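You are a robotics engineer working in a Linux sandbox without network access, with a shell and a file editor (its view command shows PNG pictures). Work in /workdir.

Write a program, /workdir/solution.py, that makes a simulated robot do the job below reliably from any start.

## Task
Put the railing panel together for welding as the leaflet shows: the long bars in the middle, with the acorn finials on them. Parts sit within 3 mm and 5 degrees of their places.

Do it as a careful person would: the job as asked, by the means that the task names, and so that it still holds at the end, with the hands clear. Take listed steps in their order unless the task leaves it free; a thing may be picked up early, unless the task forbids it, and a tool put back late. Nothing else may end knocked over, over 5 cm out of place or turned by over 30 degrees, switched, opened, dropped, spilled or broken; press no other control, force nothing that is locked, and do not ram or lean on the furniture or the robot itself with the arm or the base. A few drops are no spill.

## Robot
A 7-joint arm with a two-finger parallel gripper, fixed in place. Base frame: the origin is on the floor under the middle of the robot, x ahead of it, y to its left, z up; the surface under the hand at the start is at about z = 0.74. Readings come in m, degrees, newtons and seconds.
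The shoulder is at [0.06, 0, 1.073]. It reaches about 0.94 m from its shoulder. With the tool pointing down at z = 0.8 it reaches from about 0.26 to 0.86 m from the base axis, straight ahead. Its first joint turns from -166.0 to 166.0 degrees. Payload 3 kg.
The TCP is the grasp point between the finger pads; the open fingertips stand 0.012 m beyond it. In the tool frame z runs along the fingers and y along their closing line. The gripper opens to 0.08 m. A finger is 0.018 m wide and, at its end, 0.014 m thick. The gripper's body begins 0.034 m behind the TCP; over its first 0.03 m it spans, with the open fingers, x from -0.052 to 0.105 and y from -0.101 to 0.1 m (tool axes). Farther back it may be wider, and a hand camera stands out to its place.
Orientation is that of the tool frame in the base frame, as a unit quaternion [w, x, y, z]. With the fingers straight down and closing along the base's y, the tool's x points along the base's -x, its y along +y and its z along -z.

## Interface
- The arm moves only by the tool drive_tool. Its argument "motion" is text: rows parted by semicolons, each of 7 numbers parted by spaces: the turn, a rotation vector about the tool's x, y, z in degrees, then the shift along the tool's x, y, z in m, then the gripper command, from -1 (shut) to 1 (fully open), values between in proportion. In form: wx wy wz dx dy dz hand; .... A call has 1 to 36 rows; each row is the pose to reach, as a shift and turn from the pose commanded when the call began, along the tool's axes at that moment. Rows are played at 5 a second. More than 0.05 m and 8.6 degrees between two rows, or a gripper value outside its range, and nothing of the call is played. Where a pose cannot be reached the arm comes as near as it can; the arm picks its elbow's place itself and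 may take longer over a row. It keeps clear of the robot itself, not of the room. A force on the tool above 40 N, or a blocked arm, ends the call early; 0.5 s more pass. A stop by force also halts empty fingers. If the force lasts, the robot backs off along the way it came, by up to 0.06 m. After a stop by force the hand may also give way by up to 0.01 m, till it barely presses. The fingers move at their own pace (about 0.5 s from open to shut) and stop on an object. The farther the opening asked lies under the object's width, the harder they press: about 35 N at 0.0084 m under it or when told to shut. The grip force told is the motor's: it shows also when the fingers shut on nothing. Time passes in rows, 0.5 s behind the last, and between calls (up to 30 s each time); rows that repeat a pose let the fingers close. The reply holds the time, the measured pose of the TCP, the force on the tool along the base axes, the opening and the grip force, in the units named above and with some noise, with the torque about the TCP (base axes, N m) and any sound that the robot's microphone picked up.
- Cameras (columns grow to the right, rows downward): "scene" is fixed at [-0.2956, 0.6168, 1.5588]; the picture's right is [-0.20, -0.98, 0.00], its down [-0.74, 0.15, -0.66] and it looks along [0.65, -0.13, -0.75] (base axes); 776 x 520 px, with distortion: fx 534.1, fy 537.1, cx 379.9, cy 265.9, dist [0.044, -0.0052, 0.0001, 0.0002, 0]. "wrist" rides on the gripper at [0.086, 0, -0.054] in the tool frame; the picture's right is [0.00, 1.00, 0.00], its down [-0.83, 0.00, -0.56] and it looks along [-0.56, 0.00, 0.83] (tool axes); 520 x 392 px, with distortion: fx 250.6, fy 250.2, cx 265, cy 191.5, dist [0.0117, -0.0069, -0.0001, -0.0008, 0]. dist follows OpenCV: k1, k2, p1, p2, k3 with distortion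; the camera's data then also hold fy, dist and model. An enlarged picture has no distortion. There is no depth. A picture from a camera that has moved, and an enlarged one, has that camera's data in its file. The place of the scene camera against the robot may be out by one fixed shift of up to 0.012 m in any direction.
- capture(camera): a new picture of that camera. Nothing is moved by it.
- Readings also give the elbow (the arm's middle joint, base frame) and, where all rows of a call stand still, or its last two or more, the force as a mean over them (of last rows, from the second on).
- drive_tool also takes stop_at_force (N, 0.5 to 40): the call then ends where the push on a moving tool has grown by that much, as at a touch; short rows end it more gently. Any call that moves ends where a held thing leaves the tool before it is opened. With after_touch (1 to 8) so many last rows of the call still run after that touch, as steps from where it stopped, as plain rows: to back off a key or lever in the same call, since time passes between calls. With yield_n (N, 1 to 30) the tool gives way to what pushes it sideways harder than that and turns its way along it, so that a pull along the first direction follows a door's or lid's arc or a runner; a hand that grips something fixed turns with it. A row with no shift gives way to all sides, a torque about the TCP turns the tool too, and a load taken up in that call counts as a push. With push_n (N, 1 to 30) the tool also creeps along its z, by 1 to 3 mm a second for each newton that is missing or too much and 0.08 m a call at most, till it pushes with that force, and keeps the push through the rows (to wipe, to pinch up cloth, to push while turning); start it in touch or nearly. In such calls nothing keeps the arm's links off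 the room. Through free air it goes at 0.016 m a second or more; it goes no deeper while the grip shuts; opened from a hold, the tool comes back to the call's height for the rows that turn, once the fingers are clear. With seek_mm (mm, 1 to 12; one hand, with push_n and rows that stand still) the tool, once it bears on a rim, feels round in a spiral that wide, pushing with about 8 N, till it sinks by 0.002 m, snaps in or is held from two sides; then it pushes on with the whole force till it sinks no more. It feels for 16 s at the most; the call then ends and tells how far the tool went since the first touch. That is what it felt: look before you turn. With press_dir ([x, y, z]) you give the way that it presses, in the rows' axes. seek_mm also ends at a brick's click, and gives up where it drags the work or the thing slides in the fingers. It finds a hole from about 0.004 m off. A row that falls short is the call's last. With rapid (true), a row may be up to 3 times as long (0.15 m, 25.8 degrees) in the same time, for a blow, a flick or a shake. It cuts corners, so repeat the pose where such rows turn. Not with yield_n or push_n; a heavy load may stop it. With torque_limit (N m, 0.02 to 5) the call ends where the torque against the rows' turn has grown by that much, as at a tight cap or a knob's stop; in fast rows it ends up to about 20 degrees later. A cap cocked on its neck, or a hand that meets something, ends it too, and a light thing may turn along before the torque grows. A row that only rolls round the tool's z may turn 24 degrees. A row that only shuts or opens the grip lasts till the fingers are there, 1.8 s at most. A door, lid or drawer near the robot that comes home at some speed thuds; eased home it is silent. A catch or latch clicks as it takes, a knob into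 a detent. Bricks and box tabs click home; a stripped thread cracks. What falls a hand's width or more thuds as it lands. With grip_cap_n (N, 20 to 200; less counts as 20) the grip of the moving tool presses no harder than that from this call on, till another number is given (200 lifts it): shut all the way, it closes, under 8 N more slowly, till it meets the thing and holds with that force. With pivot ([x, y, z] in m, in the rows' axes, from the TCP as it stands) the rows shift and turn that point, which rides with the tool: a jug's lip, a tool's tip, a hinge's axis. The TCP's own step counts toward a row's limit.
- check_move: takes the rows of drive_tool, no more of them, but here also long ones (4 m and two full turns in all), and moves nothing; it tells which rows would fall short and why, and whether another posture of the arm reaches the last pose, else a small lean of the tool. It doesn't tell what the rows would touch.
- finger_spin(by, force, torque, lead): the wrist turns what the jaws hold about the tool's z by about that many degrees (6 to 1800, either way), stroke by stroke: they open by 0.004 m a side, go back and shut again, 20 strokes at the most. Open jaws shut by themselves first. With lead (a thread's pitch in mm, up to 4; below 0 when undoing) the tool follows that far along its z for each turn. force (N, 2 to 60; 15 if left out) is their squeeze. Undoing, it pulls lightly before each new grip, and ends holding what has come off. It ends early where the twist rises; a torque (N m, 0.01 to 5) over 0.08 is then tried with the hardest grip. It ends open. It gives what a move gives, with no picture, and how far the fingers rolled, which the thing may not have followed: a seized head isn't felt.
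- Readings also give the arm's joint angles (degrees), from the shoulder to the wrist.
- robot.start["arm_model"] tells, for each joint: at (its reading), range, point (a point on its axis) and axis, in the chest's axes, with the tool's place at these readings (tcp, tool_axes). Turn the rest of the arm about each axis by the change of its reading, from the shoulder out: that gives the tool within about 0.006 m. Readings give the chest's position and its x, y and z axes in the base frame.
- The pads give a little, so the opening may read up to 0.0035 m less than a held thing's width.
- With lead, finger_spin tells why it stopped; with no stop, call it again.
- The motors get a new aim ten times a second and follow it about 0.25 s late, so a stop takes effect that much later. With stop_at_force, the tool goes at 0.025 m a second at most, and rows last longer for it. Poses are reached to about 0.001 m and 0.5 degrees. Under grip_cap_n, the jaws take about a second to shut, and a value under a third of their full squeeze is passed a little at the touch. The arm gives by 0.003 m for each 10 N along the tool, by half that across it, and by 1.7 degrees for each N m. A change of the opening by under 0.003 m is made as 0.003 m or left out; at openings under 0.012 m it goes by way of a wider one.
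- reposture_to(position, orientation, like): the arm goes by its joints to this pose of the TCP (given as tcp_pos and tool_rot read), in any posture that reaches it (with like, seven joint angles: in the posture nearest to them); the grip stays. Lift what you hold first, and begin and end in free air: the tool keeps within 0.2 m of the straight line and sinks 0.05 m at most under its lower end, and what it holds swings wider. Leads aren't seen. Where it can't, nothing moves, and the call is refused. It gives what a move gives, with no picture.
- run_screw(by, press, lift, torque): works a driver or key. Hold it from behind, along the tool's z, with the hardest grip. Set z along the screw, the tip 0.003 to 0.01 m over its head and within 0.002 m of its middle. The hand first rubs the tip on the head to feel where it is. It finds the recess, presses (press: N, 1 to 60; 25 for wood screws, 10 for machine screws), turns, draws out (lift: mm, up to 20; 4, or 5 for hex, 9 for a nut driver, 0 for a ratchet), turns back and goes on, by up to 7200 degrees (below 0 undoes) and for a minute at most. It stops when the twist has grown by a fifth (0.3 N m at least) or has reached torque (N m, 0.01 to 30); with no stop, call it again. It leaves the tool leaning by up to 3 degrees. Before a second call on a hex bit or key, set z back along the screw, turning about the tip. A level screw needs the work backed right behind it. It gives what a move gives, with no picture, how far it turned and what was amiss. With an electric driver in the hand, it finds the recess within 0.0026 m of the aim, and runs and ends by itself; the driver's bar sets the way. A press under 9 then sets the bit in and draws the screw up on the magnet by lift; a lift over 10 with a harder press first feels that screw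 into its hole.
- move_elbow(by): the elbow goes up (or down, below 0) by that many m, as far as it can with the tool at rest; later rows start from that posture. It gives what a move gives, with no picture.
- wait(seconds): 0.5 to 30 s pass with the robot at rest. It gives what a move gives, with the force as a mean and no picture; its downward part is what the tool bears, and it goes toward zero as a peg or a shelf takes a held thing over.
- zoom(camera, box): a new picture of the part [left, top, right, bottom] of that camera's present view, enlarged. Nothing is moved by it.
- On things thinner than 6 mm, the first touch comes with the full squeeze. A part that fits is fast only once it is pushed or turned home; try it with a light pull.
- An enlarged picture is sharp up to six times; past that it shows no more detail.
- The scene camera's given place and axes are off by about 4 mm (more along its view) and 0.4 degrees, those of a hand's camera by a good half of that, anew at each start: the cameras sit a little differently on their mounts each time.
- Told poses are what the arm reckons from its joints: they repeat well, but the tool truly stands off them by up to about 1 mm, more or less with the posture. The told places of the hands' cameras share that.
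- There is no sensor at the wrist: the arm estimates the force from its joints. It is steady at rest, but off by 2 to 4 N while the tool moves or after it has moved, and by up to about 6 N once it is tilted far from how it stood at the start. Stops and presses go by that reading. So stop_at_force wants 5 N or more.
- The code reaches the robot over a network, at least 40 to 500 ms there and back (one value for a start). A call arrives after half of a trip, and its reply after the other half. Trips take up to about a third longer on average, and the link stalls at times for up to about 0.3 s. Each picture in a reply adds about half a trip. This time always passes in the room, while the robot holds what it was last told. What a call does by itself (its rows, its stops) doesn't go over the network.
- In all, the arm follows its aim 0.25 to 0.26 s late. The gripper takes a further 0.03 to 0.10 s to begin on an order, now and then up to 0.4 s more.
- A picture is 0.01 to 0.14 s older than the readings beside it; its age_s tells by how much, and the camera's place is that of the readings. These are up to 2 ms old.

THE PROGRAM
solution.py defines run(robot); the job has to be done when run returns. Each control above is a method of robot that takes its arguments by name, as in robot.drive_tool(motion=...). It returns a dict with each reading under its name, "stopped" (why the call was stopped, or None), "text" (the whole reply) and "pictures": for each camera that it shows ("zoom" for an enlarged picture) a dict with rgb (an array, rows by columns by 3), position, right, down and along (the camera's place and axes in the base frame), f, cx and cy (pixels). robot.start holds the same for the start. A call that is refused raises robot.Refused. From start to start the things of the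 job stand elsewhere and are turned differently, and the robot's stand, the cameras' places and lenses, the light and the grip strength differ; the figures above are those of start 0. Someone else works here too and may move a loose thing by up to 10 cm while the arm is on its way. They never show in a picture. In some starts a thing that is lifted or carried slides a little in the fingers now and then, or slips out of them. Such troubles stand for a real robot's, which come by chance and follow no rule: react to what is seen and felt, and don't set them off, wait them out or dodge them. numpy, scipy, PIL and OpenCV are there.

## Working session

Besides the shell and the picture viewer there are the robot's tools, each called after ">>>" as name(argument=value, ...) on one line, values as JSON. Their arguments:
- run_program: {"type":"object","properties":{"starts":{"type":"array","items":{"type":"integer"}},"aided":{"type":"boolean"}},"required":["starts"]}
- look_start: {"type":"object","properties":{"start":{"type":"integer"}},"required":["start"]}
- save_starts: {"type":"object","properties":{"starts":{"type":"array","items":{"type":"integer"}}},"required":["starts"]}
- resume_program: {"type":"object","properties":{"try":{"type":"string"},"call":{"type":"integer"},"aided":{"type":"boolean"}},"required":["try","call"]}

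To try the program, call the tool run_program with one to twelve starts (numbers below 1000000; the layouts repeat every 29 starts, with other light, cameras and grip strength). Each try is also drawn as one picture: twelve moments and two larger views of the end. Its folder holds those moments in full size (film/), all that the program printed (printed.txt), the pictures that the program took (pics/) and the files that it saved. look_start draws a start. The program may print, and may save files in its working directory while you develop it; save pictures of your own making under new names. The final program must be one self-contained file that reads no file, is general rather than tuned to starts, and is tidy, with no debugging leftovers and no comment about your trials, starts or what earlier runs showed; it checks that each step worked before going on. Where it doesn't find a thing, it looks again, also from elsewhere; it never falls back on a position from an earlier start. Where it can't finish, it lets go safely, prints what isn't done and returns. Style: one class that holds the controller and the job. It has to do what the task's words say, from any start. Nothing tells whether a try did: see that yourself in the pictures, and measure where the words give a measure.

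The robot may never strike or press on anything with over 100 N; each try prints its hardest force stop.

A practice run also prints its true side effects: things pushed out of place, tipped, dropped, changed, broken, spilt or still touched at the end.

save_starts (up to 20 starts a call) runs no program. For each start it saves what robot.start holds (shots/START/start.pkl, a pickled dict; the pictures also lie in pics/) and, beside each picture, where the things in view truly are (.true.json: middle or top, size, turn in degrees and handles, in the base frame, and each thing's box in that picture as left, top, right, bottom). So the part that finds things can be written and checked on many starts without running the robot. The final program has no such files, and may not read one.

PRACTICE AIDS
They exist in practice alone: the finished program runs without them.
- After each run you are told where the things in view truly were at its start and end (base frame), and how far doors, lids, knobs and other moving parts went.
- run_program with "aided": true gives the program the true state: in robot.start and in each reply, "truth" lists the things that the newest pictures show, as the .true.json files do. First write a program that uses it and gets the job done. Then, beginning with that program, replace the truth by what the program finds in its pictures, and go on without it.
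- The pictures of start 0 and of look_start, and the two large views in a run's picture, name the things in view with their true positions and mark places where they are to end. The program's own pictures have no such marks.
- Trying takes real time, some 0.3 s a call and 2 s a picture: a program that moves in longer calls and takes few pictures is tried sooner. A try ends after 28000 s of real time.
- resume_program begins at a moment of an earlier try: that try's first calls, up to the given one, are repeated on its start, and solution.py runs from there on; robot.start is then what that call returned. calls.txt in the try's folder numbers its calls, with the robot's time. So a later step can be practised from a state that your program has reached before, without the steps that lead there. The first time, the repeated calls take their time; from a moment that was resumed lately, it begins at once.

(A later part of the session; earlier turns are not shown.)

```bash
cd /workdir && wc -l src/*.py && cat mk.sh && cat src/main.py
```

```text
   50 src/body.py
    3 src/cam14.py
  253 src/detect.py
   53 src/exp1.py
   51 src/exp1b.py
   21 src/exp2.py
  103 src/geo.py
  527 src/main.py
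  153 src/plan.py
   22 src/rec.py
  140 src/shapes.py
   55 src/tail.py
  233 src/vision.py
 1664 total
#!/bin/bash
cd /workdir/src; cat geo.py shapes.py body.py vision.py detect.py plan.py main.py rec.py $@ tail.py > ../solution.py; cd ..; python -c "exec(open('solution.py').read())"


class Setback(Exception):
    """A step did not work, and the table has to be looked over before the next attempt."""


class PanelBuilder:
    """Drives the arm and builds the railing panel."""

    TABLE_HEIGHT = 0.74
    SMALL_PARTS = ("sleeve", "ring", "ball finial", "acorn finial")
    # Where successive attempts at a place aim: mm along and across the panel.
    AIMS = ((0, 0), (0, 0), (0, 1.2), (0, -1.2), (1.2, 0), (-1.2, 0))

    def __init__(self, robot):
        self.robot = robot
        self.read(robot.start)
        self.aim, self.opening = (self.p, self.axes), 0.08
        camera = robot.start["pictures"]["wrist"]
        self.lens = Record(eye=(camera["position"] - self.p) @ self.axes, f=camera["f"], centre=np.array([camera["cx"], camera["cy"]]),
                           axes=self.axes.T @ np.column_stack([camera[name] for name in ("right", "down", "along")]),
                           size=np.array(camera["rgb"].shape[1::-1]))
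        self.mount, self.floor = np.zeros(6), self.TABLE_HEIGHT
        self.table = self.base = self.load = None
        self.fixtures, self.loose, self.placed, self.surveys = [], [], [], 0

    # Moving

    def read(self, reply):
        w, x, y, z = reply["tool_rot"]
        self.p, self.axes = np.array(reply["tcp_pos"]), Rotation.from_quat([x, y, z, w]).as_matrix()
        self.width, self.elbow = reply["width"], np.array(reply["elbow"])

    def play(self, poses, step=0.04, **options):
        """Goes through poses in steps of at most the given length; false if a force ended that early."""
        rows, (p, axes) = [], self.aim
        for next_p, next_axes in poses:
            rotation = turn_vector(axes.T @ next_axes)
            count = int(max(np.linalg.norm(next_p - p) / step, turn_between(axes, next_axes) / 8.2)) + 1
            rows += [(p + (next_p - p) * t, axes @ turn(rotation * t)) for t in np.arange(1, count + 1) / count]
            p, axes = next_p, next_axes
        while rows:
            p, axes = self.aim
            count = 1
            while count < min(len(rows), 36) and turn_between(axes, rows[count][1]) < 165:
                count += 1
            batch, rows = rows[:count], rows[count:]
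            numbers = [[*np.degrees(turn_vector(axes.T @ a)), *((q - p) @ axes), self.opening / 0.04 - 1] for q, a in batch]
            reply = self.robot.drive_tool(motion="; ".join(" ".join(f"{n:.5f}" for n in row) for row in numbers), **options)
            self.read(reply)
            astray = np.linalg.norm(self.p - batch[-1][0]) > 0.012 or turn_between(self.axes, batch[-1][1]) > 4
            self.aim = (self.p, self.axes) if reply["stopped"] or astray else batch[-1]
            if self.load and (self.width < 0.008 or "left the tool" in str(reply["stopped"])):
                kind, self.load = self.load.kind, None
                raise Setback(f"the {kind} slipped out of the fingers")
            if reply["stopped"] or astray:
                return False
        return True

    def go(self, *poses, step=0.04):
        """Goes through poses in free air and comes to rest at the last, where the reckoned aim is trued by the readings."""
        if not self.play([*poses, poses[-1]], step):
            raise Setback("the arm was stopped on its way")
        p, axes = self.aim
        self.aim = (p + 0.25 * (self.p - p), turn(0.25 * turn_vector(self.axes @ axes.T)) @ axes)

    def feel(self, p, axes, force):
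        """Creeps straight down to a pose from over it; false if it met something before."""
        if self.play([(np.append(p[:2], self.aim[0][2] - 0.001), axes), (p, axes)], 0.005, stop_at_force=force):
            return True
        self.aim = (np.append(p[:2], self.p[2]), axes)
        return False

    def rise(self, height):
        self.go((self.aim[0] + height * UP, self.aim[1]), step=0.012)

    def set_opening(self, opening):
        self.opening = opening
        self.play([self.aim])

    def safe_height(self, p, axes, points):
        """The least height at which the arm, and what it holds, pass well over everything at a place."""
        margin, widest = 0.02, max(self.width, self.opening)
        frames = [(p, axes, np.vstack([finger_boxes(-2 * margin, widest + 2 * margin, margin) + [[0], [1]] * UP * 0.012, grown(PALM, margin)]))]
        if self.load:
            half = self.load.shape.half
            frames.append((p + axes @ self.load.p, axes @ self.load.axes, grown(np.array([[-half, half]]), margin)))
        over_table = self.floor + 0.035 - min(lowest(*frame) for frame in frames)
        return p[2] + max(over_table, -headroom(frames + arm_frames(p, axes, margin), points))

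    def fly(self, p, axes):
        """Rises, swings round the robot over all that is in the way, and ends at a pose or as far above it as is safe."""
        ends = [self.aim, (p, axes)]
        places = np.array([[bearing(q), radius_of(q)] for q, _ in ends])
        attitudes = np.array([attitude(a) for _, a in ends])
        attitudes[:, 0] = places[:, 0] + 225 + wrap(attitudes[:, 0] - places[:, 0] - 225)
        if abs(attitudes[1, 0] - attitudes[0, 0]) > 40:
            attitudes = np.array([attitudes[0], attitudes[0] * [1, 0, 0], attitudes[1] * [1, 0, 0], attitudes[1]])
        turned = np.append(0, np.cumsum(np.linalg.norm(np.diff(attitudes, axis=0), axis=1) + 1e-3))
        length = np.hypot(np.radians(places[1, 0] - places[0, 0]) * places[:, 1].max(), places[1, 1] - places[0, 1])
        points, route, needs = tops(self.obstacles()), [], []
        for t in np.linspace(0, 1, int(max(length / 0.03, turned[-1] / 7.5)) + 2):
            lean = pointing(*(np.interp(t * turned[-1], turned, column) for column in attitudes.T))
            q = polar(*(places[0] + t * (places[1] - places[0])), self.aim[0][2] + t * (p[2] - self.aim[0][2]))
            if 0 < t < 1:
                q = within_reach(np.append(q[:2], min(self.aim[0][2], p[2])) if self.load else q, lean)
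            route.append((q, lean))
            needs.append(max(self.safe_height(q, lean, points), q[2]))
        needs = ndimage.maximum_filter1d(needs, 3)
        heights = np.minimum(np.maximum.accumulate(needs), np.maximum.accumulate(needs[::-1])[::-1])
        self.go(*[(np.append(q[:2], z), lean) for (q, lean), z in zip(route[:1] + route, [heights[0], *heights])])
        if self.elbow[2] < posture(self.p, self.axes).elbow[2] - 0.02:
            self.read(self.robot.move_elbow(by=0.2))

    def travel(self, p, axes):
        """Flies over a pose whose way down is known to be free, and sinks to it."""
        self.fly(p, axes)
        if self.p[2] > p[2] + 0.003:
            self.go((p, axes), step=0.025)

    # What is known

    def seat(self, place):
        """The part as it sits at a place in the panel."""
        return thing(place.kind, self.base.p + self.base.axes @ place.centre, self.base.axes @ place.axes)

    def panel(self):
        return [self.base, *map(self.seat, self.placed)] if self.base else []

    def obstacles(self, without=None):
        return self.fixtures + self.panel() + [part for part in self.loose if part is not without]

    def held(self):
        """A list of the held part, where it is now; empty if there is none."""
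        return [moved(self.load, self.p + self.axes @ self.load.p, self.axes @ self.load.axes)] if self.load else []

    def missing(self, kind):
        """How many parts of a kind are neither in the panel, nor in the hand, nor known to lie about."""
        return sum(place.kind == kind for place in SLOTS) - sum(body.kind == kind for body in self.placed + self.loose + self.held())

    # Seeing

    def look(self, target=None, radius=0.0):
        """A wrist picture: the whole view, or enlarged to a radius around a target."""
        size = self.lens.size
        centre, half = size / 2, size / 2
        if target is not None:
            pixel, depth = project(self.lens, (target - self.p) @ self.axes)
            half = half * np.clip(radius * self.lens.f / depth / half[1], 1 / 6, 1)
            centre = np.clip(pixel, half, size - half)
        reply = self.robot.zoom(camera="wrist", box=[int(round(n)) for n in (*(centre - half), *(centre + half))])
        return wrist_view(reply["pictures"]["zoom"], self.mount, self.p, self.axes, self.width, self.held())

    def sweep(self):
        """Pictures of the whole table from above, taken from other places each time."""
        radius, offset = ((0.58, 0), (0.66, 11), (0.5, -6), (0.62, 5))[self.surveys % 4]
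        self.surveys += 1
        first, views = bearing(self.base.p if self.base else self.p) + offset, []
        for way, rows in ((-1, slice(0, 50)), (1, slice(60, 170))):
            for angle in first + 22 * way * np.arange(way > 0, 6):
                if abs(angle) > 120:
                    break
                self.fly(polar(angle, radius, self.floor + 0.33), pointing(angle + 270, 22))
                views.append(self.look())
                if (blueness(views[-1])[rows] > 0.3).mean() < 0.2:
                    break
        return views

    def examine(self, p, radius=0.07, across=None):
        """Two enlarged pictures of a place from above; from the two sides of a block, if one is given."""
        heading = bearing(p) + 270
        if across:
            heading = bearing(p) + 245 + wrap(heading_of(across.axes[:, 1]) - bearing(p) - 245, 180)
        axes, views = pointing(heading, 22), []
        for ahead, aside in ((0.01, 0.03), (-0.13, -0.03)):
            q = p + ahead * level(heading) + aside * (-1) ** self.surveys * level(heading + 90)
            self.fly(within_reach(polar(bearing(q), max(radius_of(q), 0.36), max(self.floor + 0.22, p[2] + 0.14)), axes), axes)
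            views.append(self.look(p, radius))
        return views

    def find_base(self, views):
        """Finds the table, the leaflet and the base."""
        self.table = find_table(views, self.floor)
        self.fixtures = find_leaflet(views, self.table)
        if self.base and self.refit_base(best_views(views, self.base.p), 0.008):
            return
        found = find_block(thing("base", UP * self.floor), views, self.table, self.fixtures, "steel")
        if not found:
            raise Setback("the base is not to be seen")
        self.base = found[0]

    def refit_base(self, views, window):
        """Measures the base again near where it was; false if it is not there."""
        base, share = settle(moved(self.base, np.append(self.base.p[:2], self.floor)), views, self.panel()[1:], window)
        if share > 0.5:
            self.base = base
        return share > 0.5

    def calibrate(self):
        """Finds how the wrist camera sits on its mount from pictures of the base in several attitudes."""
        views, middle = [], self.base.p + BASE_TOP * UP
        for heading, pitch in ((270, 30), (330, 0), (255, 0), (180, 0), (105, 0), (105, 30)):
            self.fly(middle + 0.21 * UP, pointing(bearing(middle) + heading, pitch))
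            views.append(self.look(middle, 0.12))
        mount, base, share = calibrate(self.base, views)
        if share < 0.55:
            raise Setback("the base does not look the same from all sides")
        self.mount, self.base, self.floor = mount, base, base.p[2]

    def find_bars(self, rack):
        """Notes the bars that stand in a rack."""
        others = [part for part in self.loose if not ("bar" in part.kind and part.axes[2, 2] > 0.9 and distance(rack, part.p) < 0.07)]
        self.loose = others + rack_bars(rack, "long bar")
        views = self.examine(rack.p + 0.14 * UP, 0.1, rack)
        self.loose = others
        self.loose += bars_in(rack, views, self.table, self.obstacles())

    def study(self, p, on_ledges=False):
        """Looks closely at a place and notes what is there: a part, or else something to keep away from."""
        views = self.examine(p)
        for seed in ledges(self.obstacles(), 0.02) if on_ledges else ():
            kinds = [kind for kind in self.SMALL_PARTS if self.missing(kind) > 0]
            if kinds and np.linalg.norm(seed - p) < 0.05 and not taken(seed, self.obstacles()):
                part, merit = identify(seed, views, self.table, self.obstacles(), kinds)
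                if merit > 0.58:
                    self.loose.append(part)
        for seed in strange_places(views, self.table, self.obstacles()):
            if np.linalg.norm((seed - p)[:2]) < 0.05 and not taken(seed, self.obstacles()):
                part, merit = identify(seed, views, self.table, self.obstacles(), self.SMALL_PARTS)
                if merit > 0.5:
                    self.loose.append(part)
                else:
                    self.fixtures.append(thing("unknown", seed))

    def survey(self):
        """Looks over the whole table and notes where everything is."""
        mishap, views = self.p, self.sweep()
        self.find_base(views)
        if not self.mount.any():
            self.calibrate()
            for view in views:
                mount_view(view, self.mount)
                view.fields.pop("table")
            self.find_base(views)
        table, before = self.table, self.loose
        self.loose = []
        for kind in ("tray", "rack"):
            self.fixtures += find_block(thing(kind, UP * table.z), views, table, self.obstacles(), "wood")
        self.loose = [part for part in before if still_there(part, views, table, self.obstacles() + before)]
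        for rack in [body for body in self.fixtures if body.kind == "rack"]:
            if self.missing("long bar") or self.missing("short bar"):
                self.find_bars(rack)
        for rest in (standing("rail", table.z), lying("long bar", table.z), lying("short bar", table.z)):
            for _ in range(self.missing(rest.kind)):
                self.loose += find_block(rest, views, table, self.obstacles(), "steel")
        places = strange_places(views, table, self.obstacles())[:20] + [part.p for part in before if part.kind in self.SMALL_PARTS]
        while places := [p for p in places if not taken(p, self.obstacles())]:
            places.sort(key=lambda p: np.linalg.norm(p - self.p))
            self.study(places.pop(0))
        place = SLOTS[len(self.placed)]
        if self.missing(place.kind) > 0 and self.seated(place):
            self.placed.append(place)
        for p in sorted(ledges(self.obstacles(), 0.07), key=lambda p: np.linalg.norm((p - mishap)[:2])):
            if any(self.missing(kind) > 0 for kind in self.SMALL_PARTS):
                self.fixtures = [body for body in self.fixtures if body.kind != "unknown" or np.linalg.norm((body.p - p)[:2]) > 0.05]
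                self.study(p, on_ledges=True)

    def measure_load(self, views):
        """Measures how the held part sits in the fingers."""
        views = [Record(**{**vars(view), "usable": view.frame}) for view in views]
        x, y, z = self.axes.T
        covers, (part,) = [views[0].hand], self.held()
        best = (None, 0.0)
        for angles, enough in (((0,), 0.75), ((-2, 2, -5, 5), 0.55), ((-9, 9, -14, 14, -20, 20, -30, 30), 0.0)):
            for swivel in (turn(y * np.radians(angle)) for angle in angles):
                guess = slide(moved(part, self.p + swivel @ (part.p - self.p), swivel @ part.axes), views, covers, [x, z], 0.008)[0]
                fitted = fit(guess, views, covers, [(x, 0.002), (z, 0.002), (y, 0.001)], [(y, 3), (x, 1), (z, 0.3)], 0.002)
                best = max(best, fitted, key=lambda pair: pair[1])
            if best[1] > enough:
                break
        part, share = best
        if share < 0.4:
            raise Setback(f"the {self.load.kind} sits askew in the fingers")
        self.load = moved(part, (part.p - self.p) @ self.axes, self.axes.T @ part.axes)
        return share

    def locate(self, place, views):
        """Where pictures show a place, going by the base and by the tips of the bars that guide the part."""
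        found, shifts = self.refit_base(views, 0.005), []
        for k in place.guides:
            bar = thing(BARS[k], self.base.p + self.base.axes @ [HOLES[k], 0, (BAR_FOOT + BAR_TOPS[k]) / 2])
            covers = [body for body in self.panel() if np.linalg.norm(body.p - bar.p) > 0.001] + self.held()
            tip = slide(tip_of(bar), views, covers, FLAT, 0.004)[0]
            tip, share = fit(tip, views, covers, [(d, 0.003) for d in FLAT] + [(UP, 0.0003)])
            if share > 0.55:
                shifts.append((tip.p - bar.p) * [1, 1, 0])
        if not found and not shifts:
            raise Setback("the base is not where it was")
        seat = self.seat(place)
        return moved(seat, seat.p + np.mean(shifts, axis=0)) if shifts and not (found and place.kind == "ring") else seat

    def misfit(self, place):
        """By how many tolerances pictures from both sides show a part off its place; infinite if they don't show it there."""
        seat = self.seat(place)
        views = self.examine(seat.p, seat.shape.reach + 0.02, self.base)
        covers = [self.base, *(self.seat(other) for other in self.placed if other is not place)]
        part = slide(seat, views, covers, FLAT, 0.008 if place.kind == "ring" else 0.003)[0]
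        turns = [(UP, 5)] if place.kind in ("ring", "rail") else [(d, 1) for d in FLAT]
        part, share = fit(part, views, covers, [(d, 0.002) for d in FLAT] + [(UP, 0.001)], turns)
        self.seen = part
        if share < 0.45:
            return np.inf
        return max(np.linalg.norm(part.p - seat.p) / 0.003, turn_between(part.axes, seat.axes) / 5)

    def seated(self, place):
        return self.misfit(place) < 3

    # Handling

    def pick(self, move):
        """Takes a part, looking at it and at the room around it on the way down."""
        part, (p, axes), others = move.part, move.pick, self.obstacles(without=move.part)
        near = neighbours(part.p, others, 0.15)
        self.opening = gape(move.grip.width)
        just_over = tops([part])[:, 2].max() + 0.007 - lowest(p, axes, finger_boxes(self.opening, self.opening))
        self.travel(p + 0.075 * UP, axes)
        for next_height in (just_over, 0):
            view = self.look()
            seen, share = settle(slide(part, [view], near, FLAT, 0.012)[0], [view], near, 0.003)
            if share < 0.45 or filled(seen, [view], self.table, near)[0] < 0.6:
                raise Setback(f"the {part.kind} is not where it was")
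            if any(np.linalg.norm((q - p)[:2]) < 0.07 for q in strange_places([view], self.table, others + [seen])):
                raise Setback(f"something new lies next to the {part.kind}")
            change = seen.axes @ part.axes.T
            p, axes, part = np.append((seen.p + change @ (p - part.p))[:2], p[2]), change @ axes, seen
            if next_height:
                self.go((p + 0.07 * UP, axes), (p + next_height * UP, axes), step=0.02)
        if not self.feel(p, axes, 9):
            raise Setback(f"the hand met something on its way to the {part.kind}")
        self.set_opening(0.0)
        if abs(self.width + 0.0005 - move.grip.width) > 0.0045:
            raise Setback(f"the fingers did not close on the {part.kind}")
        self.loose = [other for other in self.loose if other is not move.part]
        self.load = moved(part, -move.grip.p @ move.grip.axes, move.grip.axes.T)
        self.rise(0.035)

    def way_down(self, goal):
        """How to let the held part go at a goal, as it sits in the fingers now; None if the hand has no room."""
        grip = hold(-self.load.p @ self.load.axes, self.load.axes.T, self.width + 0.0005, 0)
        return plan_release(goal, grip, tops(neighbours(goal.body.p, self.obstacles(), 0.45)), self.floor, 40, self.axes)[1]

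    def way_in(self, place, seat):
        release = self.way_down(Record(body=seat, fall=place.fall, care=place.care))
        if not release:
            raise Setback(f"the hand has no room to set the {place.kind} in")
        return release

    def beside_panel(self, p, gap):
        """A point to the side of the panel: on the hand's side, unless the table ends there."""
        across = self.base.axes[:, 1] * np.copysign(gap, (self.p - self.base.p) @ self.base.axes[:, 1])
        return max((p + across, p - across), key=lambda q: min(table_inset(self.table, q), 0.03))

    def line_up(self, place):
        """Brings the held part just over the way into its place; returns how to let it go there."""
        lift, seat = UP * (place.entry + 0.02), self.seat(place)
        release = self.way_in(place, seat)
        if place.kind == "rail":
            self.fly(within_reach(self.beside_panel(release.p + lift + 0.08 * UP, 0.14), release.axes), release.axes)
            seat = self.locate(place, [self.look()])
        elif np.linalg.norm((release.p - self.p)[:2]) > 0.1:
            self.fly(within_reach(self.beside_panel(release.p + lift, 0.09), release.axes), release.axes)
        for _ in range(4):
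            self.travel(release.p + lift, release.axes)
            views = [self.look()]
            if place.kind != "rail":
                views.append(self.look(seat.p + lift - UP * (np.abs(seat.axes[2]) @ seat.shape.half), 0.04))
            self.measure_load(views)
            if place.kind != "rail":
                seat = self.locate(place, views)
            release = self.way_in(place, seat)
            if np.linalg.norm(release.p + lift - self.p) < 0.008 and turn_between(self.axes, release.axes) < 4:
                return release
        raise Setback(f"the {place.kind} does not hold still in the fingers")

    def insert(self, place):
        """Lowers the held part into its place as far as the hand has room, and lets it go."""
        for aim in self.AIMS:
            release = self.line_up(place)
            p, axes = release.p + self.base.axes @ [*aim, 0] / 1000, release.axes
            self.go((p + UP * (place.entry + 0.006), axes))
            mouth = self.load.p - axes[2] * (np.abs(place.axes[2]) @ self.load.shape.half)
            miss = (self.p - self.aim[0] + (self.axes - self.aim[1]) @ mouth) * [1, 1, 0]
            self.feel(p - miss + UP * (release.rise or -0.002), axes, 9)
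            if place.kind == "rail":
                self.measure_load([self.look()])
            if self.p[2] < p[2] + release.rise + 0.005 and (place.kind != "rail" or abs(self.held()[0].axes[2, 0]) < 0.03):
                self.let_go()
                return
            self.rise(0.01)
        raise Setback(f"the {place.kind} does not go in")

    def let_go(self):
        self.load = None
        self.set_opening(gape(self.width))
        self.rise(0.03)

    def set_down(self, goal):
        """Puts the held part down on a free spot of the table; false if the hand can't hold it that way."""
        release = self.way_down(goal)
        if release:
            self.travel(release.p + 0.05 * UP, release.axes)
            view = self.look()
            self.measure_load([view])
            places = strange_places([view], self.table, self.obstacles() + self.held())
            if any(distance(goal.body, q) < 0.04 for q in places):
                raise Setback(f"the spot for the {self.load.kind} is taken")
            release = self.way_down(goal)
        if not release:
            return False
        self.travel(release.p + 0.015 * UP, release.axes)
        self.feel(release.p + UP * (release.rise or -0.002), release.axes, 7)
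        self.let_go()
        self.loose.append(goal.body)
        return True

    def resting_places(self, part):
        """Goals on free spots of the table, away from the panel, where a part can be taken again with ease."""
        points = tops(self.obstacles(without=part))[:, :2]
        spots = [polar(bearing(self.base.p) + a, r, 0) for a in range(-80, 81, 4) for r in np.arange(0.44, 0.7, 0.03)]
        rests = [standing(part.kind, self.floor)]
        if part.kind != "rail":
            rests.insert(part.kind != "ring" and "bar" not in part.kind, lying(part.kind, self.floor))
        for rest in rests:
            for heading in (90, 270, 135, 45, 225, 315, 0, 180)[:1 if rest.shape.solids[0].round and rest.axes[2, 2] > 0.5 else 8]:
                rated = []
                for spot in spots:
                    body = moved(rest, rest.p + spot, turn(UP * np.radians(bearing(spot) + heading)) @ rest.axes)
                    line = body.p + np.outer(np.linspace(-1, 1, 7), body.axes[:, body.shape.half.argmax()] * body.shape.half.max())
                    room = min(np.linalg.norm(points - line[:, None, :2], axis=2).min(), table_inset(self.table, line).min())
                    apart = distance(self.base, body.p)
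                    if room > 0.045:
                        rated.append((min(room, 0.09) + 0.5 * min(apart, 0.2) - 0.1 * np.linalg.norm(body.p - part.p), body))
                if rated:
                    yield Record(body=max(rated, key=lambda pair: pair[0])[1], fall=0.003, care=1000)

    def put_aside(self):
        """Empties the hand on a free spot of the table."""
        if self.load and not any(self.set_down(goal) for goal in self.resting_places(self.held()[0])):
            raise Setback(f"there is no spot to put the {self.load.kind} down")

    def restage(self, part, good_for=lambda body: True):
        """Moves a part to a spot that serves the purpose better; false if there is no way to."""
        for goal in self.resting_places(part):
            move = plan_move(part, goal, self.obstacles(without=part), self.floor)[1]
            if move and good_for(goal.body):
                self.pick(move)
                if not self.set_down(goal):
                    self.put_aside()
                return True
        return False

    def plan_for(self, part, place, others):
        return plan_move(part, Record(body=self.seat(place), fall=place.fall, care=place.care), others, self.floor)

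    def make_room(self):
        """Before the bars go up, moves the parts that they would keep the hand from."""
        for part in [part for part in self.loose if "bar" not in part.kind and distance(self.base, part.p) < 0.16]:
            step = max(k for k, place in enumerate(SLOTS) if place.kind == part.kind)
            later = [*self.fixtures, self.base, *map(self.seat, SLOTS[:step])]
            if self.plan_for(part, SLOTS[step], later)[0] > 14:
                self.restage(part, lambda body: self.plan_for(body, SLOTS[step], later)[0] <= 14)

    def prepare(self, place):
        """The move that brings a part to a place; a part that lies badly, or another one in its way, is put aside first."""
        for _ in range(4):
            parts = sorted((part for part in self.loose if part.kind == place.kind), key=lambda part: radius_of(part.p))
            if not parts:
                raise Setback(f"no {place.kind} is to be seen")
            cost, move = np.inf, None
            for part in parts:
                cost, move = min((cost, move), self.plan_for(part, place, self.obstacles(without=part)), key=lambda pair: pair[0])
                if cost < 6:
                    break
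            if move:
                return move
            if not any(self.restage(part, lambda body: self.plan_for(body, place, self.obstacles(without=part))[1]) for part in parts):
                in_the_way = [other for part in parts for other in neighbours(part.p, self.loose, 0.04) if other.kind != place.kind]
                if not any(self.restage(other) for other in in_the_way):
                    break
        raise Setback(f"the hand cannot get at the {place.kind}")

    def install(self, place):
        """Brings a part to its place and checks that it sits there."""
        if not self.load:
            if not self.placed:
                self.make_room()
            self.pick(self.prepare(place))
        self.insert(place)
        self.placed.append(place)
        if not self.seated(place):
            self.placed.pop()
            raise Setback(f"the {place.kind} is not seen at its place")

    def recover(self):
        """Gets the hand clear after a setback, and looks everything over."""
        if not self.load:
            self.set_opening(max(self.opening, gape(self.width), 0.04))
        self.rise(0.03)
        self.survey()

    def build(self):
        setbacks, next_step = 0, self.survey
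        while len(self.placed) < len(SLOTS) and setbacks < 6:
            try:
                next_step()
                if self.load and (setbacks > 1 or self.load.kind != SLOTS[len(self.placed)].kind):
                    self.put_aside()
                while len(self.placed) < len(SLOTS):
                    self.install(SLOTS[len(self.placed)])
                    setbacks = 0
            except Setback as setback:
                print(f"Setback: {setback}.")
                setbacks, next_step = setbacks + 1, self.recover
        self.put_aside()
        self.fly(polar(bearing(self.p), 0.5, self.floor + 0.33), pointing(bearing(self.p) + 225))
        if len(self.placed) < len(SLOTS):
            print("Not done:", ", ".join(place.kind for place in SLOTS[len(self.placed):]))
```

```bash
cd /workdir && cat src/geo.py src/shapes.py src/body.py src/plan.py
```

```text
import itertools
from types import SimpleNamespace as Record

import cv2
import numpy as np
from scipy import ndimage
from scipy.optimize import least_squares
from scipy.spatial.transform import Rotation

UP = np.array([0.0, 0.0, 1.0])
SHOULDER = np.array([0.06, 0.0, 1.073])
UPPER_ARM, FOREARM, WRIST_OFFSET, WRIST_TO_TCP = 0.3266, 0.3928, 0.088, 0.207


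def unit(v):
    return v / np.maximum(np.linalg.norm(v, axis=-1, keepdims=True), 1e-12)


def turn(vector):
    """Rotation matrix of a rotation vector in radians."""
    return cv2.Rodrigues(np.asarray(vector, float))[0]


def turn_vector(matrix):
    return Rotation.from_matrix(matrix).as_rotvec()


def level(heading):
    """Level unit vector at a heading in degrees."""
    return np.array([np.cos(np.radians(heading)), np.sin(np.radians(heading)), 0.0])


def heading_of(v):
    return float(np.degrees(np.arctan2(v[1], v[0])))


def angle_between(a, b):
    return float(np.degrees(np.arccos(np.clip(a @ b, -1, 1))))


def turn_between(a, b):
    """Degrees of turn between two sets of axes."""
    return float(np.degrees(np.arccos(np.clip((np.sum(a * b) - 1) / 2, -1, 1))))


def wrap(angle, period=360.0):
    return (angle + period / 2) % period - period / 2


def pointing(heading, pitch=0.0, roll=0.0):
    """Tool axes with the camera side toward `heading`; a positive pitch swings the fingertips that way."""
    x = level(heading)
    straight = np.column_stack([x, np.cross(-UP, x), -UP])
    return straight @ turn([np.radians(roll), 0, 0]) @ turn([0, np.radians(pitch), 0])


def bearing(p):
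    return heading_of(p - SHOULDER)


def attitude(axes):
    """Heading, pitch and roll of tool axes, as `pointing` takes them."""
    heading, roll = heading_of(axes[:, 1]) + 90, -np.degrees(np.arcsin(axes[2, 1]))
    x, _, z = pointing(heading, 0, roll).T
    return np.array([heading, np.degrees(np.arctan2(axes[:, 2] @ x, axes[:, 2] @ z)), roll])


def posture(p, axes):
    """How the arm stands, with its elbow up, at a tool pose."""
    z = axes[:, 2]
    back = p - WRIST_TO_TCP * z
    forearm = level(bearing(back)) - 0.3 * UP
    for _ in range(4):
        offset = unit(forearm - (forearm @ z) * z)
        wrist = back - WRIST_OFFSET * offset
        stretch = np.linalg.norm(wrist - SHOULDER)
        out = (wrist - SHOULDER) / stretch
        over = unit(UP - out[2] * out)
        span = min(stretch, UPPER_ARM + FOREARM)
        along = (UPPER_ARM ** 2 - FOREARM ** 2 + span ** 2) / (2 * span)
        elbow = SHOULDER + along * out + np.sqrt(max(UPPER_ARM ** 2 - along ** 2, 0.0)) * over
        link = unit(wrist - elbow)
        forearm = 0.978 * link - 0.21 * unit(UP - link[2] * link)
    left = unit(np.cross(forearm, z) * np.sign(forearm @ offset))
    return Record(elbow=elbow, wrist=wrist, stretch=stretch, forearm=forearm, offset=offset, left=left,
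                  twist=angle_between(left, level(bearing(wrist) + 90)), bend=angle_between(forearm, z),
                  spin=wrap(np.degrees(np.arctan2(offset @ axes[:, 1], -offset @ axes[:, 0])) + 45))


def radius_of(p):
    """Level distance from the axis about which the arm swings."""
    return float(np.hypot(*(p - SHOULDER)[:2]))


def polar(heading, radius, z):
    return np.append((SHOULDER + radius * level(heading))[:2], z)


def within_reach(p, axes):
    """A place, drawn toward the robot as far as the arm needs to hold the tool there."""
    while posture(p, axes).stretch > 0.7 and radius_of(p) > 0.3:
        p = p - 0.005 * level(bearing(p))
    return p
def box(low, high, rounding=0.0, bore=0.0):
    """A box. Its edges along x may be rounded, and it may be drilled for the bars."""
    low, high = np.array(low, float), np.array(high, float)
    return Record(round=False, centre=(low + high) / 2, half=(high - low) / 2, rounding=rounding, bore=bore)


def circle_edges(centre, radius, below, above, sharp, count=48):
    """Edges round a level circle between two faces, each given by its (outward, upward) normal."""
    out = np.array([level(a) for a in (np.arange(count) + 0.5) * 360 / count])
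    faces = [n[0] * out + n[1] * UP for n in (below, above)]
    return np.column_stack([centre + radius * out, np.cross(UP, out), *faces, np.full(count, sharp)])


def line_edges(a, b, one, other, sharp, step=0.004):
    """Edges along a straight line between two faces."""
    a, b = np.array(a, float), np.array(b, float)
    count = max(1, round(np.linalg.norm(b - a) / step))
    points = a + np.outer((np.arange(count) + 0.5) / count, b - a)
    return np.column_stack([points, np.tile([*unit(b - a), *one, *other, sharp], (count, 1))])


def turned_shape(profile, tone, bore=0.0, socket=0.0, step=0.002):
    """A body of revolution about z from its outer (radius, height) profile in mm, centred on its middle."""
    profile = np.array(profile, float) / 1000
    profile[:, 1] -= profile[-1, 1] / 2
    run = unit(np.diff(profile, axis=0))
    normals = [(0, -1), *np.column_stack([run[:, 1], -run[:, 0]]), (0, 1)]
    edges = []
    for (r, z), below, above in zip(profile, normals, normals[1:]):
        edges.append(circle_edges(z * UP, r, below, above, np.dot(below, above) < 0.85))
    for (r0, z0), (r1, z1), n in zip(profile, profile[1:], normals[1:]):
        for a in np.arange(0, 360, 7.5):
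            faces = [n[0] * level(a + side) + n[1] * UP for side in (-3.75, 3.75)]
            edges.append(line_edges(r0 * level(a) + z0 * UP, r1 * level(a) + z1 * UP, *faces, False, step))
    half = profile[-1, 1]
    if bore or socket:
        edges.append(circle_edges(-half * UP, bore or socket, (0, -1), (-1, 0), True))
    if bore:
        edges.append(circle_edges(half * UP, bore, (0, 1), (-1, 0), True))
    solid = Record(round=True, radii=profile[:, 0], heights=profile[:, 1], bore=bore)
    size, edges = np.array([profile[:, 0].max(), profile[:, 0].max(), half]), np.vstack(edges)
    return Record(solids=[solid], edges=edges, skin=edges[::2, :3], tone=tone, half=size, reach=np.linalg.norm(size[1:]))


def box_edges(solid):
    edges, rounding = [], solid.rounding
    for axis in range(3):
        along, one, other = np.roll(np.eye(3), -axis, axis=0)
        for a, b in itertools.product((one, -one), (other, -other)):
            middle, span = solid.centre + (a + b) * solid.half, along * solid.half
            if axis or not rounding:
                edges.append(line_edges(middle - span, middle + span, a, b, True))
                continue
            fan = [a * np.cos(t) + b * np.sin(t) for t in np.linspace(0, np.pi / 2, 7)]
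            for n0, n1 in zip(fan, fan[1:]):
                point = middle + rounding * (unit(n0 + n1) - a - b)
                edges.append(line_edges(point - span, point + span, n0, n1, False))
    return edges


def block_shape(boxes, tone):
    """A body of boxes, the first of which may be a drilled tube."""
    tube, edges = boxes[0], [edge for solid in boxes for edge in box_edges(solid)]
    for x in HOLES if tube.bore else ():
        for side in (-1, 1):
            edges.append(circle_edges(tube.centre + [x, 0, side * tube.half[2]], tube.bore, (0, side), (0, side), True))
    skin = [solid.centre + solid.half * np.array(list(itertools.product(*(np.linspace(-1, 1, int(h / 0.004) + 2) for h in solid.half))))
            for solid in boxes]
    size = np.max([np.abs(solid.centre) + solid.half for solid in boxes], axis=0)
    return Record(solids=boxes, edges=np.vstack(edges), skin=np.vstack(skin), tone=tone, half=size, reach=np.linalg.norm(size))


def bar_shape(length):
    return turned_shape([(6.3, 0), (8, 2), (8, length - 2), (6.3, length)], "steel", bore=0.006, step=0.004)


PITCH = 0.066
HOLES = PITCH * np.array([-1.5, -0.5, 0.5, 1.5])
RACK_HOLES = 0.05 * np.array([-1.5, -0.5, 0.5, 1.5])
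SOCKET = [(12, 0), (12, 16.5), (7, 21)]
BALL = [(14 * np.sin(a), 33 - 14 * np.cos(a)) for a in np.radians(np.linspace(32, 177, 16))]
ACORN = [(11, 22.5), (13, 25), (13.5, 28.5), (12.9, 33), (11.2, 38), (8.7, 42), (5.2, 46), (1.9, 49)]
SHAPES = {
    "long bar": bar_shape(180),
    "short bar": bar_shape(152),
    "sleeve": turned_shape([(11.7, 0), (12.5, 0.8), (12.5, 24.2), (11.7, 25)], "steel", bore=0.0086),
    "ring": turned_shape([(24, 0), (24, 20)], "black", bore=0.0215),
    "ball finial": turned_shape(SOCKET + BALL, "black", socket=0.0086),
    "acorn finial": turned_shape(SOCKET + ACORN, "brass", socket=0.0086),
    "rail": block_shape([box([-0.125, -0.015, -0.0075], [0.125, 0.015, 0.0075], 0.002, 0.0085)], "steel"),
    "base": block_shape([box([-0.14, -0.02, 0.006], [0.14, 0.02, 0.036], 0.003, 0.008), box([-0.14, -0.06, 0], [-0.1, 0.06, 0.006]),
                         box([0.1, -0.06, 0], [0.14, 0.06, 0.006])], "steel"),
    "rack": block_shape([box([-0.1, -0.023, 0], [0.1, 0.023, 0.03])], "wood"),
    "tray": block_shape([box([-0.11, -0.035, 0], [0.11, 0.035, 0.004]), box([-0.11, -0.027, 0.004], [0.11, -0.017, 0.014]),
                         box([-0.11, 0.017, 0.004], [0.11, 0.027, 0.014])], "wood"),
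    "unknown": turned_shape([(20, 0), (20, 60)], "any"),
    "leaflet": block_shape([box([-0.21, 0, 0], [0.21, 0.003, 0.297])], "paper"),
}


def thing(kind, p, axes=np.eye(3), shape=None):
    return Record(kind=kind, shape=shape or SHAPES[kind], p=np.array(p, float), axes=np.array(axes, float))


def moved(body, p, axes=None):
    return thing(body.kind, p, body.axes if axes is None else axes, body.shape)


def distance(body, points, hollow=False):
    """Signed distance of points from a body; never more than the true one."""
    local = (points - body.p) @ body.axes
    gaps = []
    for solid in body.shape.solids:
        if solid.round:
            r, z = np.hypot(local[..., 0], local[..., 1]), local[..., 2]
            side, end = r - np.interp(z, solid.heights, solid.radii), np.abs(z) - solid.heights[-1]
            if hollow and solid.bore:
                side = np.maximum(side, solid.bore - r)
            over = np.stack([side, end], axis=-1)
        else:
            over = np.abs(local - solid.centre) - solid.half
            corner = over[..., 1:] + solid.rounding
            side = np.linalg.norm(np.maximum(corner, 0), axis=-1) + np.minimum(corner.max(axis=-1), 0) - solid.rounding
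            if hollow and solid.bore:
                side = np.maximum(side, solid.bore - np.hypot(np.abs(local[..., :1] - HOLES).min(axis=-1), local[..., 1]))
            over = np.stack([side, over[..., 0]], axis=-1)
        gaps.append(np.linalg.norm(np.maximum(over, 0), axis=-1) + np.minimum(over.max(axis=-1), 0))
    return np.min(gaps, axis=0)


def loose_shape(boxes):
    size = np.max([np.abs(solid.centre) + solid.half for solid in boxes], axis=0)
    return Record(solids=boxes, half=size, reach=np.linalg.norm(size))


def tops(bodies):
    """Points on the bodies' upper sides: the highest in each 2 mm square."""
    points = np.vstack([np.zeros((0, 3))] + [body.p + body.shape.skin @ body.axes.T for body in bodies])
    points = points[np.argsort(-points[:, 2])]
    return points[np.unique(np.round(points[:, :2] / 0.002) @ [1, 10000], return_index=True)[1]]


def spans(*rows):
    """Boxes as (box, low or high, axis) in m, from rows of x, y and z ranges in mm."""
    return np.array(rows, float).reshape(-1, 3, 2).transpose(0, 2, 1) / 1000


FINGER = spans((-9, 9, 0, 14, -9, 12), (-9.5, 9.5, 6, 23, -20, -7), (-10.5, 10.5, 12, 29, -36, -17))
PALM = spans((-20, 20, -101, 101, -52, -34), (-24, 24, -102, 102, -75, -52), (-32, 32, -104, 104, -125, -75),
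             (-52, -28, -17, 17, -86, -44.5), (68, 105, -15, 15, -80, -47), (80, 98, -15, 15, -47, -38),
             (30, 75, -6, 6, -110, -72), (-46, 46, -90, 46, -160, -105))
WRIST = spans((-50, 135, -50, 56, -82, 52))
LOWER_ARM = spans((-55, 55, 30, 130, -170, 52), (-58, 58, -58, 100, -400, -170))
CORNERS = np.array(list(itertools.product((0, 1), repeat=3)))


def finger_boxes(narrowest, widest, margin=0.0):
    """The room, in tool axes, that the fingers take between two openings, with a margin on all but their inner faces."""
    right = FINGER + [[-margin, narrowest / 2, -margin], [margin, widest / 2 + margin, min(margin, 0.004)]]
    left = right.copy()
    left[:, :, 1] = -right[:, ::-1, 1]
    return np.vstack([left, right])


def grown(boxes, margin):
    return boxes + [[-margin], [margin]]


def arm_frames(p, axes, margin):
    """The wrist and the forearm as (origin, axes, boxes)."""
    arm = posture(p, axes)
    return [(arm.wrist, np.column_stack([arm.offset, arm.left, axes[:, 2]]), grown(WRIST, margin)),
            (arm.wrist, np.column_stack([np.cross(arm.left, arm.forearm), arm.left, arm.forearm]), grown(LOWER_ARM, margin))]


def headroom(frames, points):
    """How far boxes, given as (origin, axes, boxes), can sink till they meet one of the points; below 0 if they must rise."""
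    room = np.inf
    for origin, axes, boxes in frames:
        corners = origin + boxes[:, CORNERS, range(3)].reshape(-1, 3) @ axes.T
        under = points[((points > corners.min(axis=0)) & (points < corners.max(axis=0)))[:, :2].all(axis=1)]
        rise = np.where(np.abs(axes[2]) < 1e-9, 1e-9, axes[2])
        reaches = (boxes[None] - ((under - origin) @ axes)[:, None, None]) / rise
        enter, leave = reaches.min(axis=2).max(axis=2), reaches.max(axis=2).min(axis=2)
        room = min(room, enter[enter <= leave].min(initial=np.inf))
    return room


def lowest(p, axes, boxes):
    return p[2] + (boxes[:, CORNERS, range(3)] @ axes[2]).min()


def slot(kind, x, foot, guides=(), fall=0.0):
    """A place in the panel: along the base, height of the part's underside, the bars that guide it, and how far it may slide."""
    axes = turn([np.pi / 2, 0, 0]) if kind == "ring" else np.eye(3)
    centre = np.array([x, 0, foot + np.abs(axes[2]) @ SHAPES[kind].half])
    return Record(kind=kind, centre=centre, axes=axes, guides=guides, fall=fall, care=400 if kind == "ring" else 10,
                  entry=max((BAR_TOPS[k] for k in guides), default=BASE_TOP) - foot)


BASE_TOP, BAR_FOOT = 0.036, 0.008
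BARS = ["short bar", "long bar", "long bar", "short bar"]
BAR_TOPS = [BAR_FOOT + 2 * SHAPES[kind].half[2] for kind in BARS]
SLOTS = [*(slot(BARS[k], HOLES[k], BAR_FOOT) for k in (1, 2, 0, 3)),
         *(slot("sleeve", HOLES[k], BASE_TOP, [k], BAR_TOPS[k] - BASE_TOP - 0.012) for k in range(4)),
         slot("rail", 0, 0.061, range(4), 0.088),
         *(slot("ring", HOLES[k] + PITCH / 2, 0.076, [k, k + 1], 0.018) for k in (1, 0, 2)),
         slot("rail", 0, 0.124, range(4), 0.012),
         *(slot("ball finial", HOLES[k], BAR_TOPS[k] - 0.015, [k]) for k in (0, 3)),
         *(slot("acorn finial", HOLES[k], BAR_TOPS[k] - 0.015, [k]) for k in (1, 2))]


def hold(p, axes, width, cost):
    """A way to hold a part: the tool's pose in the part's axes."""
    return Record(p=np.array(p, float), axes=axes, width=width, cost=cost)


def leaning_holds(heights, width, leans, backs, cost=0.0):
    """Holds across a part's axis: (height on the axis, cost) pairs, leans of the tool, and distances kept short of the axis."""
    return [hold(UP * z - back * pointing(0, lean)[:, 2], pointing(0, lean), width, cost + extra + abs(lean) / 15 + back / 0.005)
            for (z, extra), lean, back in itertools.product(heights, leans, backs)]


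def rim_hold(ahead, below, cost):
    """A ring pinched by its faces, with its middle so far ahead of and below the TCP."""
    axes = turn([np.pi / 2, 0, 0]) @ pointing(0)
    return hold(-axes @ [ahead, 0, below], axes, 0.02, cost)


LEANS = (0, 15, -15, 30, -30, 45, -45, -60, 90)
HOLDS = {
    "long bar": leaning_holds([(0.076, 0)], 0.016, LEANS[:-1], (0, 0.013)) + leaning_holds([(0, 0)], 0.016, [90], [0.007]),
    "short bar": leaning_holds([(0.062, 0)], 0.016, LEANS[:-1], (0, 0.013)) + leaning_holds([(0, 0)], 0.016, [90], [0.007]),
    "sleeve": leaning_holds([(0.004, 0)], 0.025, LEANS, (0, 0.003, 0.007)),
    "ball finial": leaning_holds([(-0.0055, 0), (-0.012, 0.1)], 0.024, LEANS, (0, 0.003, 0.007)),
    "acorn finial": leaning_holds([(-0.0065, 0), (-0.013, 0.1)], 0.024, LEANS, (0, 0.003, 0.007)),
    "rail": [hold([x, 0, 0.01], pointing(0, lean), 0.03, abs(lean) / 10 + abs(x) / 0.01)
             for x in (0, -0.033, 0.033) for lean in (0, 15, -15, 30, -30)],
    "ring": [rim_hold(0, 0.026, 0), rim_hold(0, 0.03, 1), rim_hold(0.013, 0.0295, 1), rim_hold(-0.013, 0.029, 1),
             hold([-0.003, 0, 0.013], pointing(0, 57), 0.048, 5),
             *leaning_holds([(0, 0)], 0.048, (0, 30, 45, 60, 90, -60, -45, -30), [0.008], 1)],
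}
SKEWS = [(np.eye(3), 0.0), *((turn(np.radians([roll, 0, yaw])), 3 + abs(roll) / 3 + abs(yaw) / 5)
                             for roll, yaw in ((7, 0), (-7, 0), (13, 0), (-13, 0), (0, 18), (0, -18)))]
MARGINS = ((0.012, 0.0), (0.006, 1.0), (0.003, 2.5), (0.0015, 4.0))


def alike(body):
    """All the attitudes in which a part is the same as in its own."""
    step = {"rail": 180, "ring": 5}.get(body.kind, 15)
    ends = [np.eye(3)] if "finial" in body.kind else [np.eye(3), np.diag([1.0, -1.0, -1.0])]
    return [body.axes @ turn(UP * np.radians(a)) @ end for a in range(0, 360, step) for end in ends]


def strain(p, axes):
    """How awkward a tool pose is for the arm; infinite if it is out of reach."""
    if axes[2, 2] > -0.45 or abs(axes[2, 1]) > 0.24:
        return np.inf
    arm, tilt = posture(p, axes), angle_between(axes[:, 2], -UP)
    spin = max(abs(arm.spin), abs(wrap(attitude(axes)[0] - bearing(p) - 225)))
    if not (0.27 < arm.stretch < 0.709 and spin < 156 and 14 < arm.bend < 135 and radius_of(arm.wrist) > 0.19):
        return np.inf
    return (max(arm.stretch - 0.69, 0) / 0.015 + max(spin - 110, 0) / 60 + max(30 - arm.bend, 0) / 10 + arm.twist / 90
            + tilt / 25 + (tilt / 35) ** 2 + 10 * abs(axes[2, 1]))


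def rise_needed(p, axes, openings, margin, points, floor):
    """How far the hand and arm must rise from a pose to keep a margin from the points and to clear the table."""
    fingers, palm = finger_boxes(*openings, margin), grown(PALM, margin)
    frames = [(p, axes, np.vstack([fingers, palm])), *arm_frames(p, axes, margin + 0.004)]
    under = min(lowest(p, axes, finger_boxes(*openings)) - 0.0015, lowest(p, axes, PALM) - 0.003)
    return max(-headroom(frames, points), floor - under)


def gape(width):
    """The opening with which the fingers come to a part and leave it."""
    return min(width + 0.016, 0.08)


def clear_of(part, p, axes, openings):
    """Whether the hand can go straight up from a part without touching it."""
    return headroom([(p, axes, np.vstack([finger_boxes(*openings), grown(PALM, 0.002)]))], tops([part])) >= 0


def cheapest(options, judge, limit):
    """The best of (cost, option) pairs below a limit, where judging one gives (further cost, result)."""
    best = (limit, None)
    for cost, option in sorted(options, key=lambda pair: pair[0]):
        if cost >= best[0]:
            break
        extra, result = judge(option, best[0] - cost)
        if cost + extra < best[0]:
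            best = (cost + extra, result)
    return best if best[1] else (np.inf, None)


def plan_pick(part, grip, points, floor, limit):
    """The best tool pose at which to take a part with a hold."""
    upright = part.shape.solids[0].round and abs(part.axes[2, 2]) > 0.9
    poses = [(extra, (part.p + axes @ grip.p, axes @ grip.axes @ skew)) for axes in alike(part) if abs((axes @ grip.axes)[2, 1]) < 0.15
             for skew, extra in (SKEWS[:1] if upright else SKEWS) if extra < limit]
    openings = (gape(grip.width),) * 2

    def judge(pose, _):
        for margin, cost in MARGINS[:3]:
            if rise_needed(*pose, openings, margin, points, floor) <= 0:
                return (cost, pose) if clear_of(part, *pose, openings) else (np.inf, None)
        return np.inf, None

    return cheapest([(extra + strain(*pose), pose) for extra, pose in poses], judge, limit)


def plan_release(goal, grip, points, floor, limit, now):
    """The best tool pose, coming from the axes `now`, at which a held part is at its goal; with the height at which to let go."""
    poses = [(goal.body.p + axes @ grip.p, axes @ grip.axes) for axes in alike(goal.body)]
    openings = (grip.width, gape(grip.width))

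    def judge(pose, _):
        best = (np.inf, None)
        for margin, cost in MARGINS:
            rise = max(rise_needed(*pose, openings, margin, points, floor), 0)
            if rise <= goal.fall + 1e-6 and cost + rise * goal.care < best[0]:
                best = (cost + rise * goal.care, Record(p=pose[0], axes=pose[1], margin=margin, rise=rise))
            if rise == 0:
                break
        return best if best[1] and clear_of(goal.body, *pose, (openings[1],) * 2) else (np.inf, None)

    upright = [(p, axes) for p, axes in poses if abs(axes[2, 1]) < 0.07]
    return cheapest([(strain(p, axes) + turn_between(now, axes) / 200, (p, axes)) for p, axes in upright], judge, limit)


def plan_move(part, goal, others, floor):
    """The best way to take a part and bring it to a goal, with its cost."""
    near_part, near_goal = (tops(neighbours(body.p, others, 0.45)) for body in (part, goal.body))

    def judge(grip, limit):
        pick_cost, pick = plan_pick(part, grip, near_part, floor, limit)
        if not pick:
            return np.inf, None
        release_cost, release = plan_release(goal, grip, near_goal, floor, limit - pick_cost, pick[1])
        return pick_cost + release_cost, Record(part=part, goal=goal, grip=grip, pick=pick, release=release)

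    return cheapest([(grip.cost, grip) for grip in HOLDS[part.kind]], judge, 40)
```

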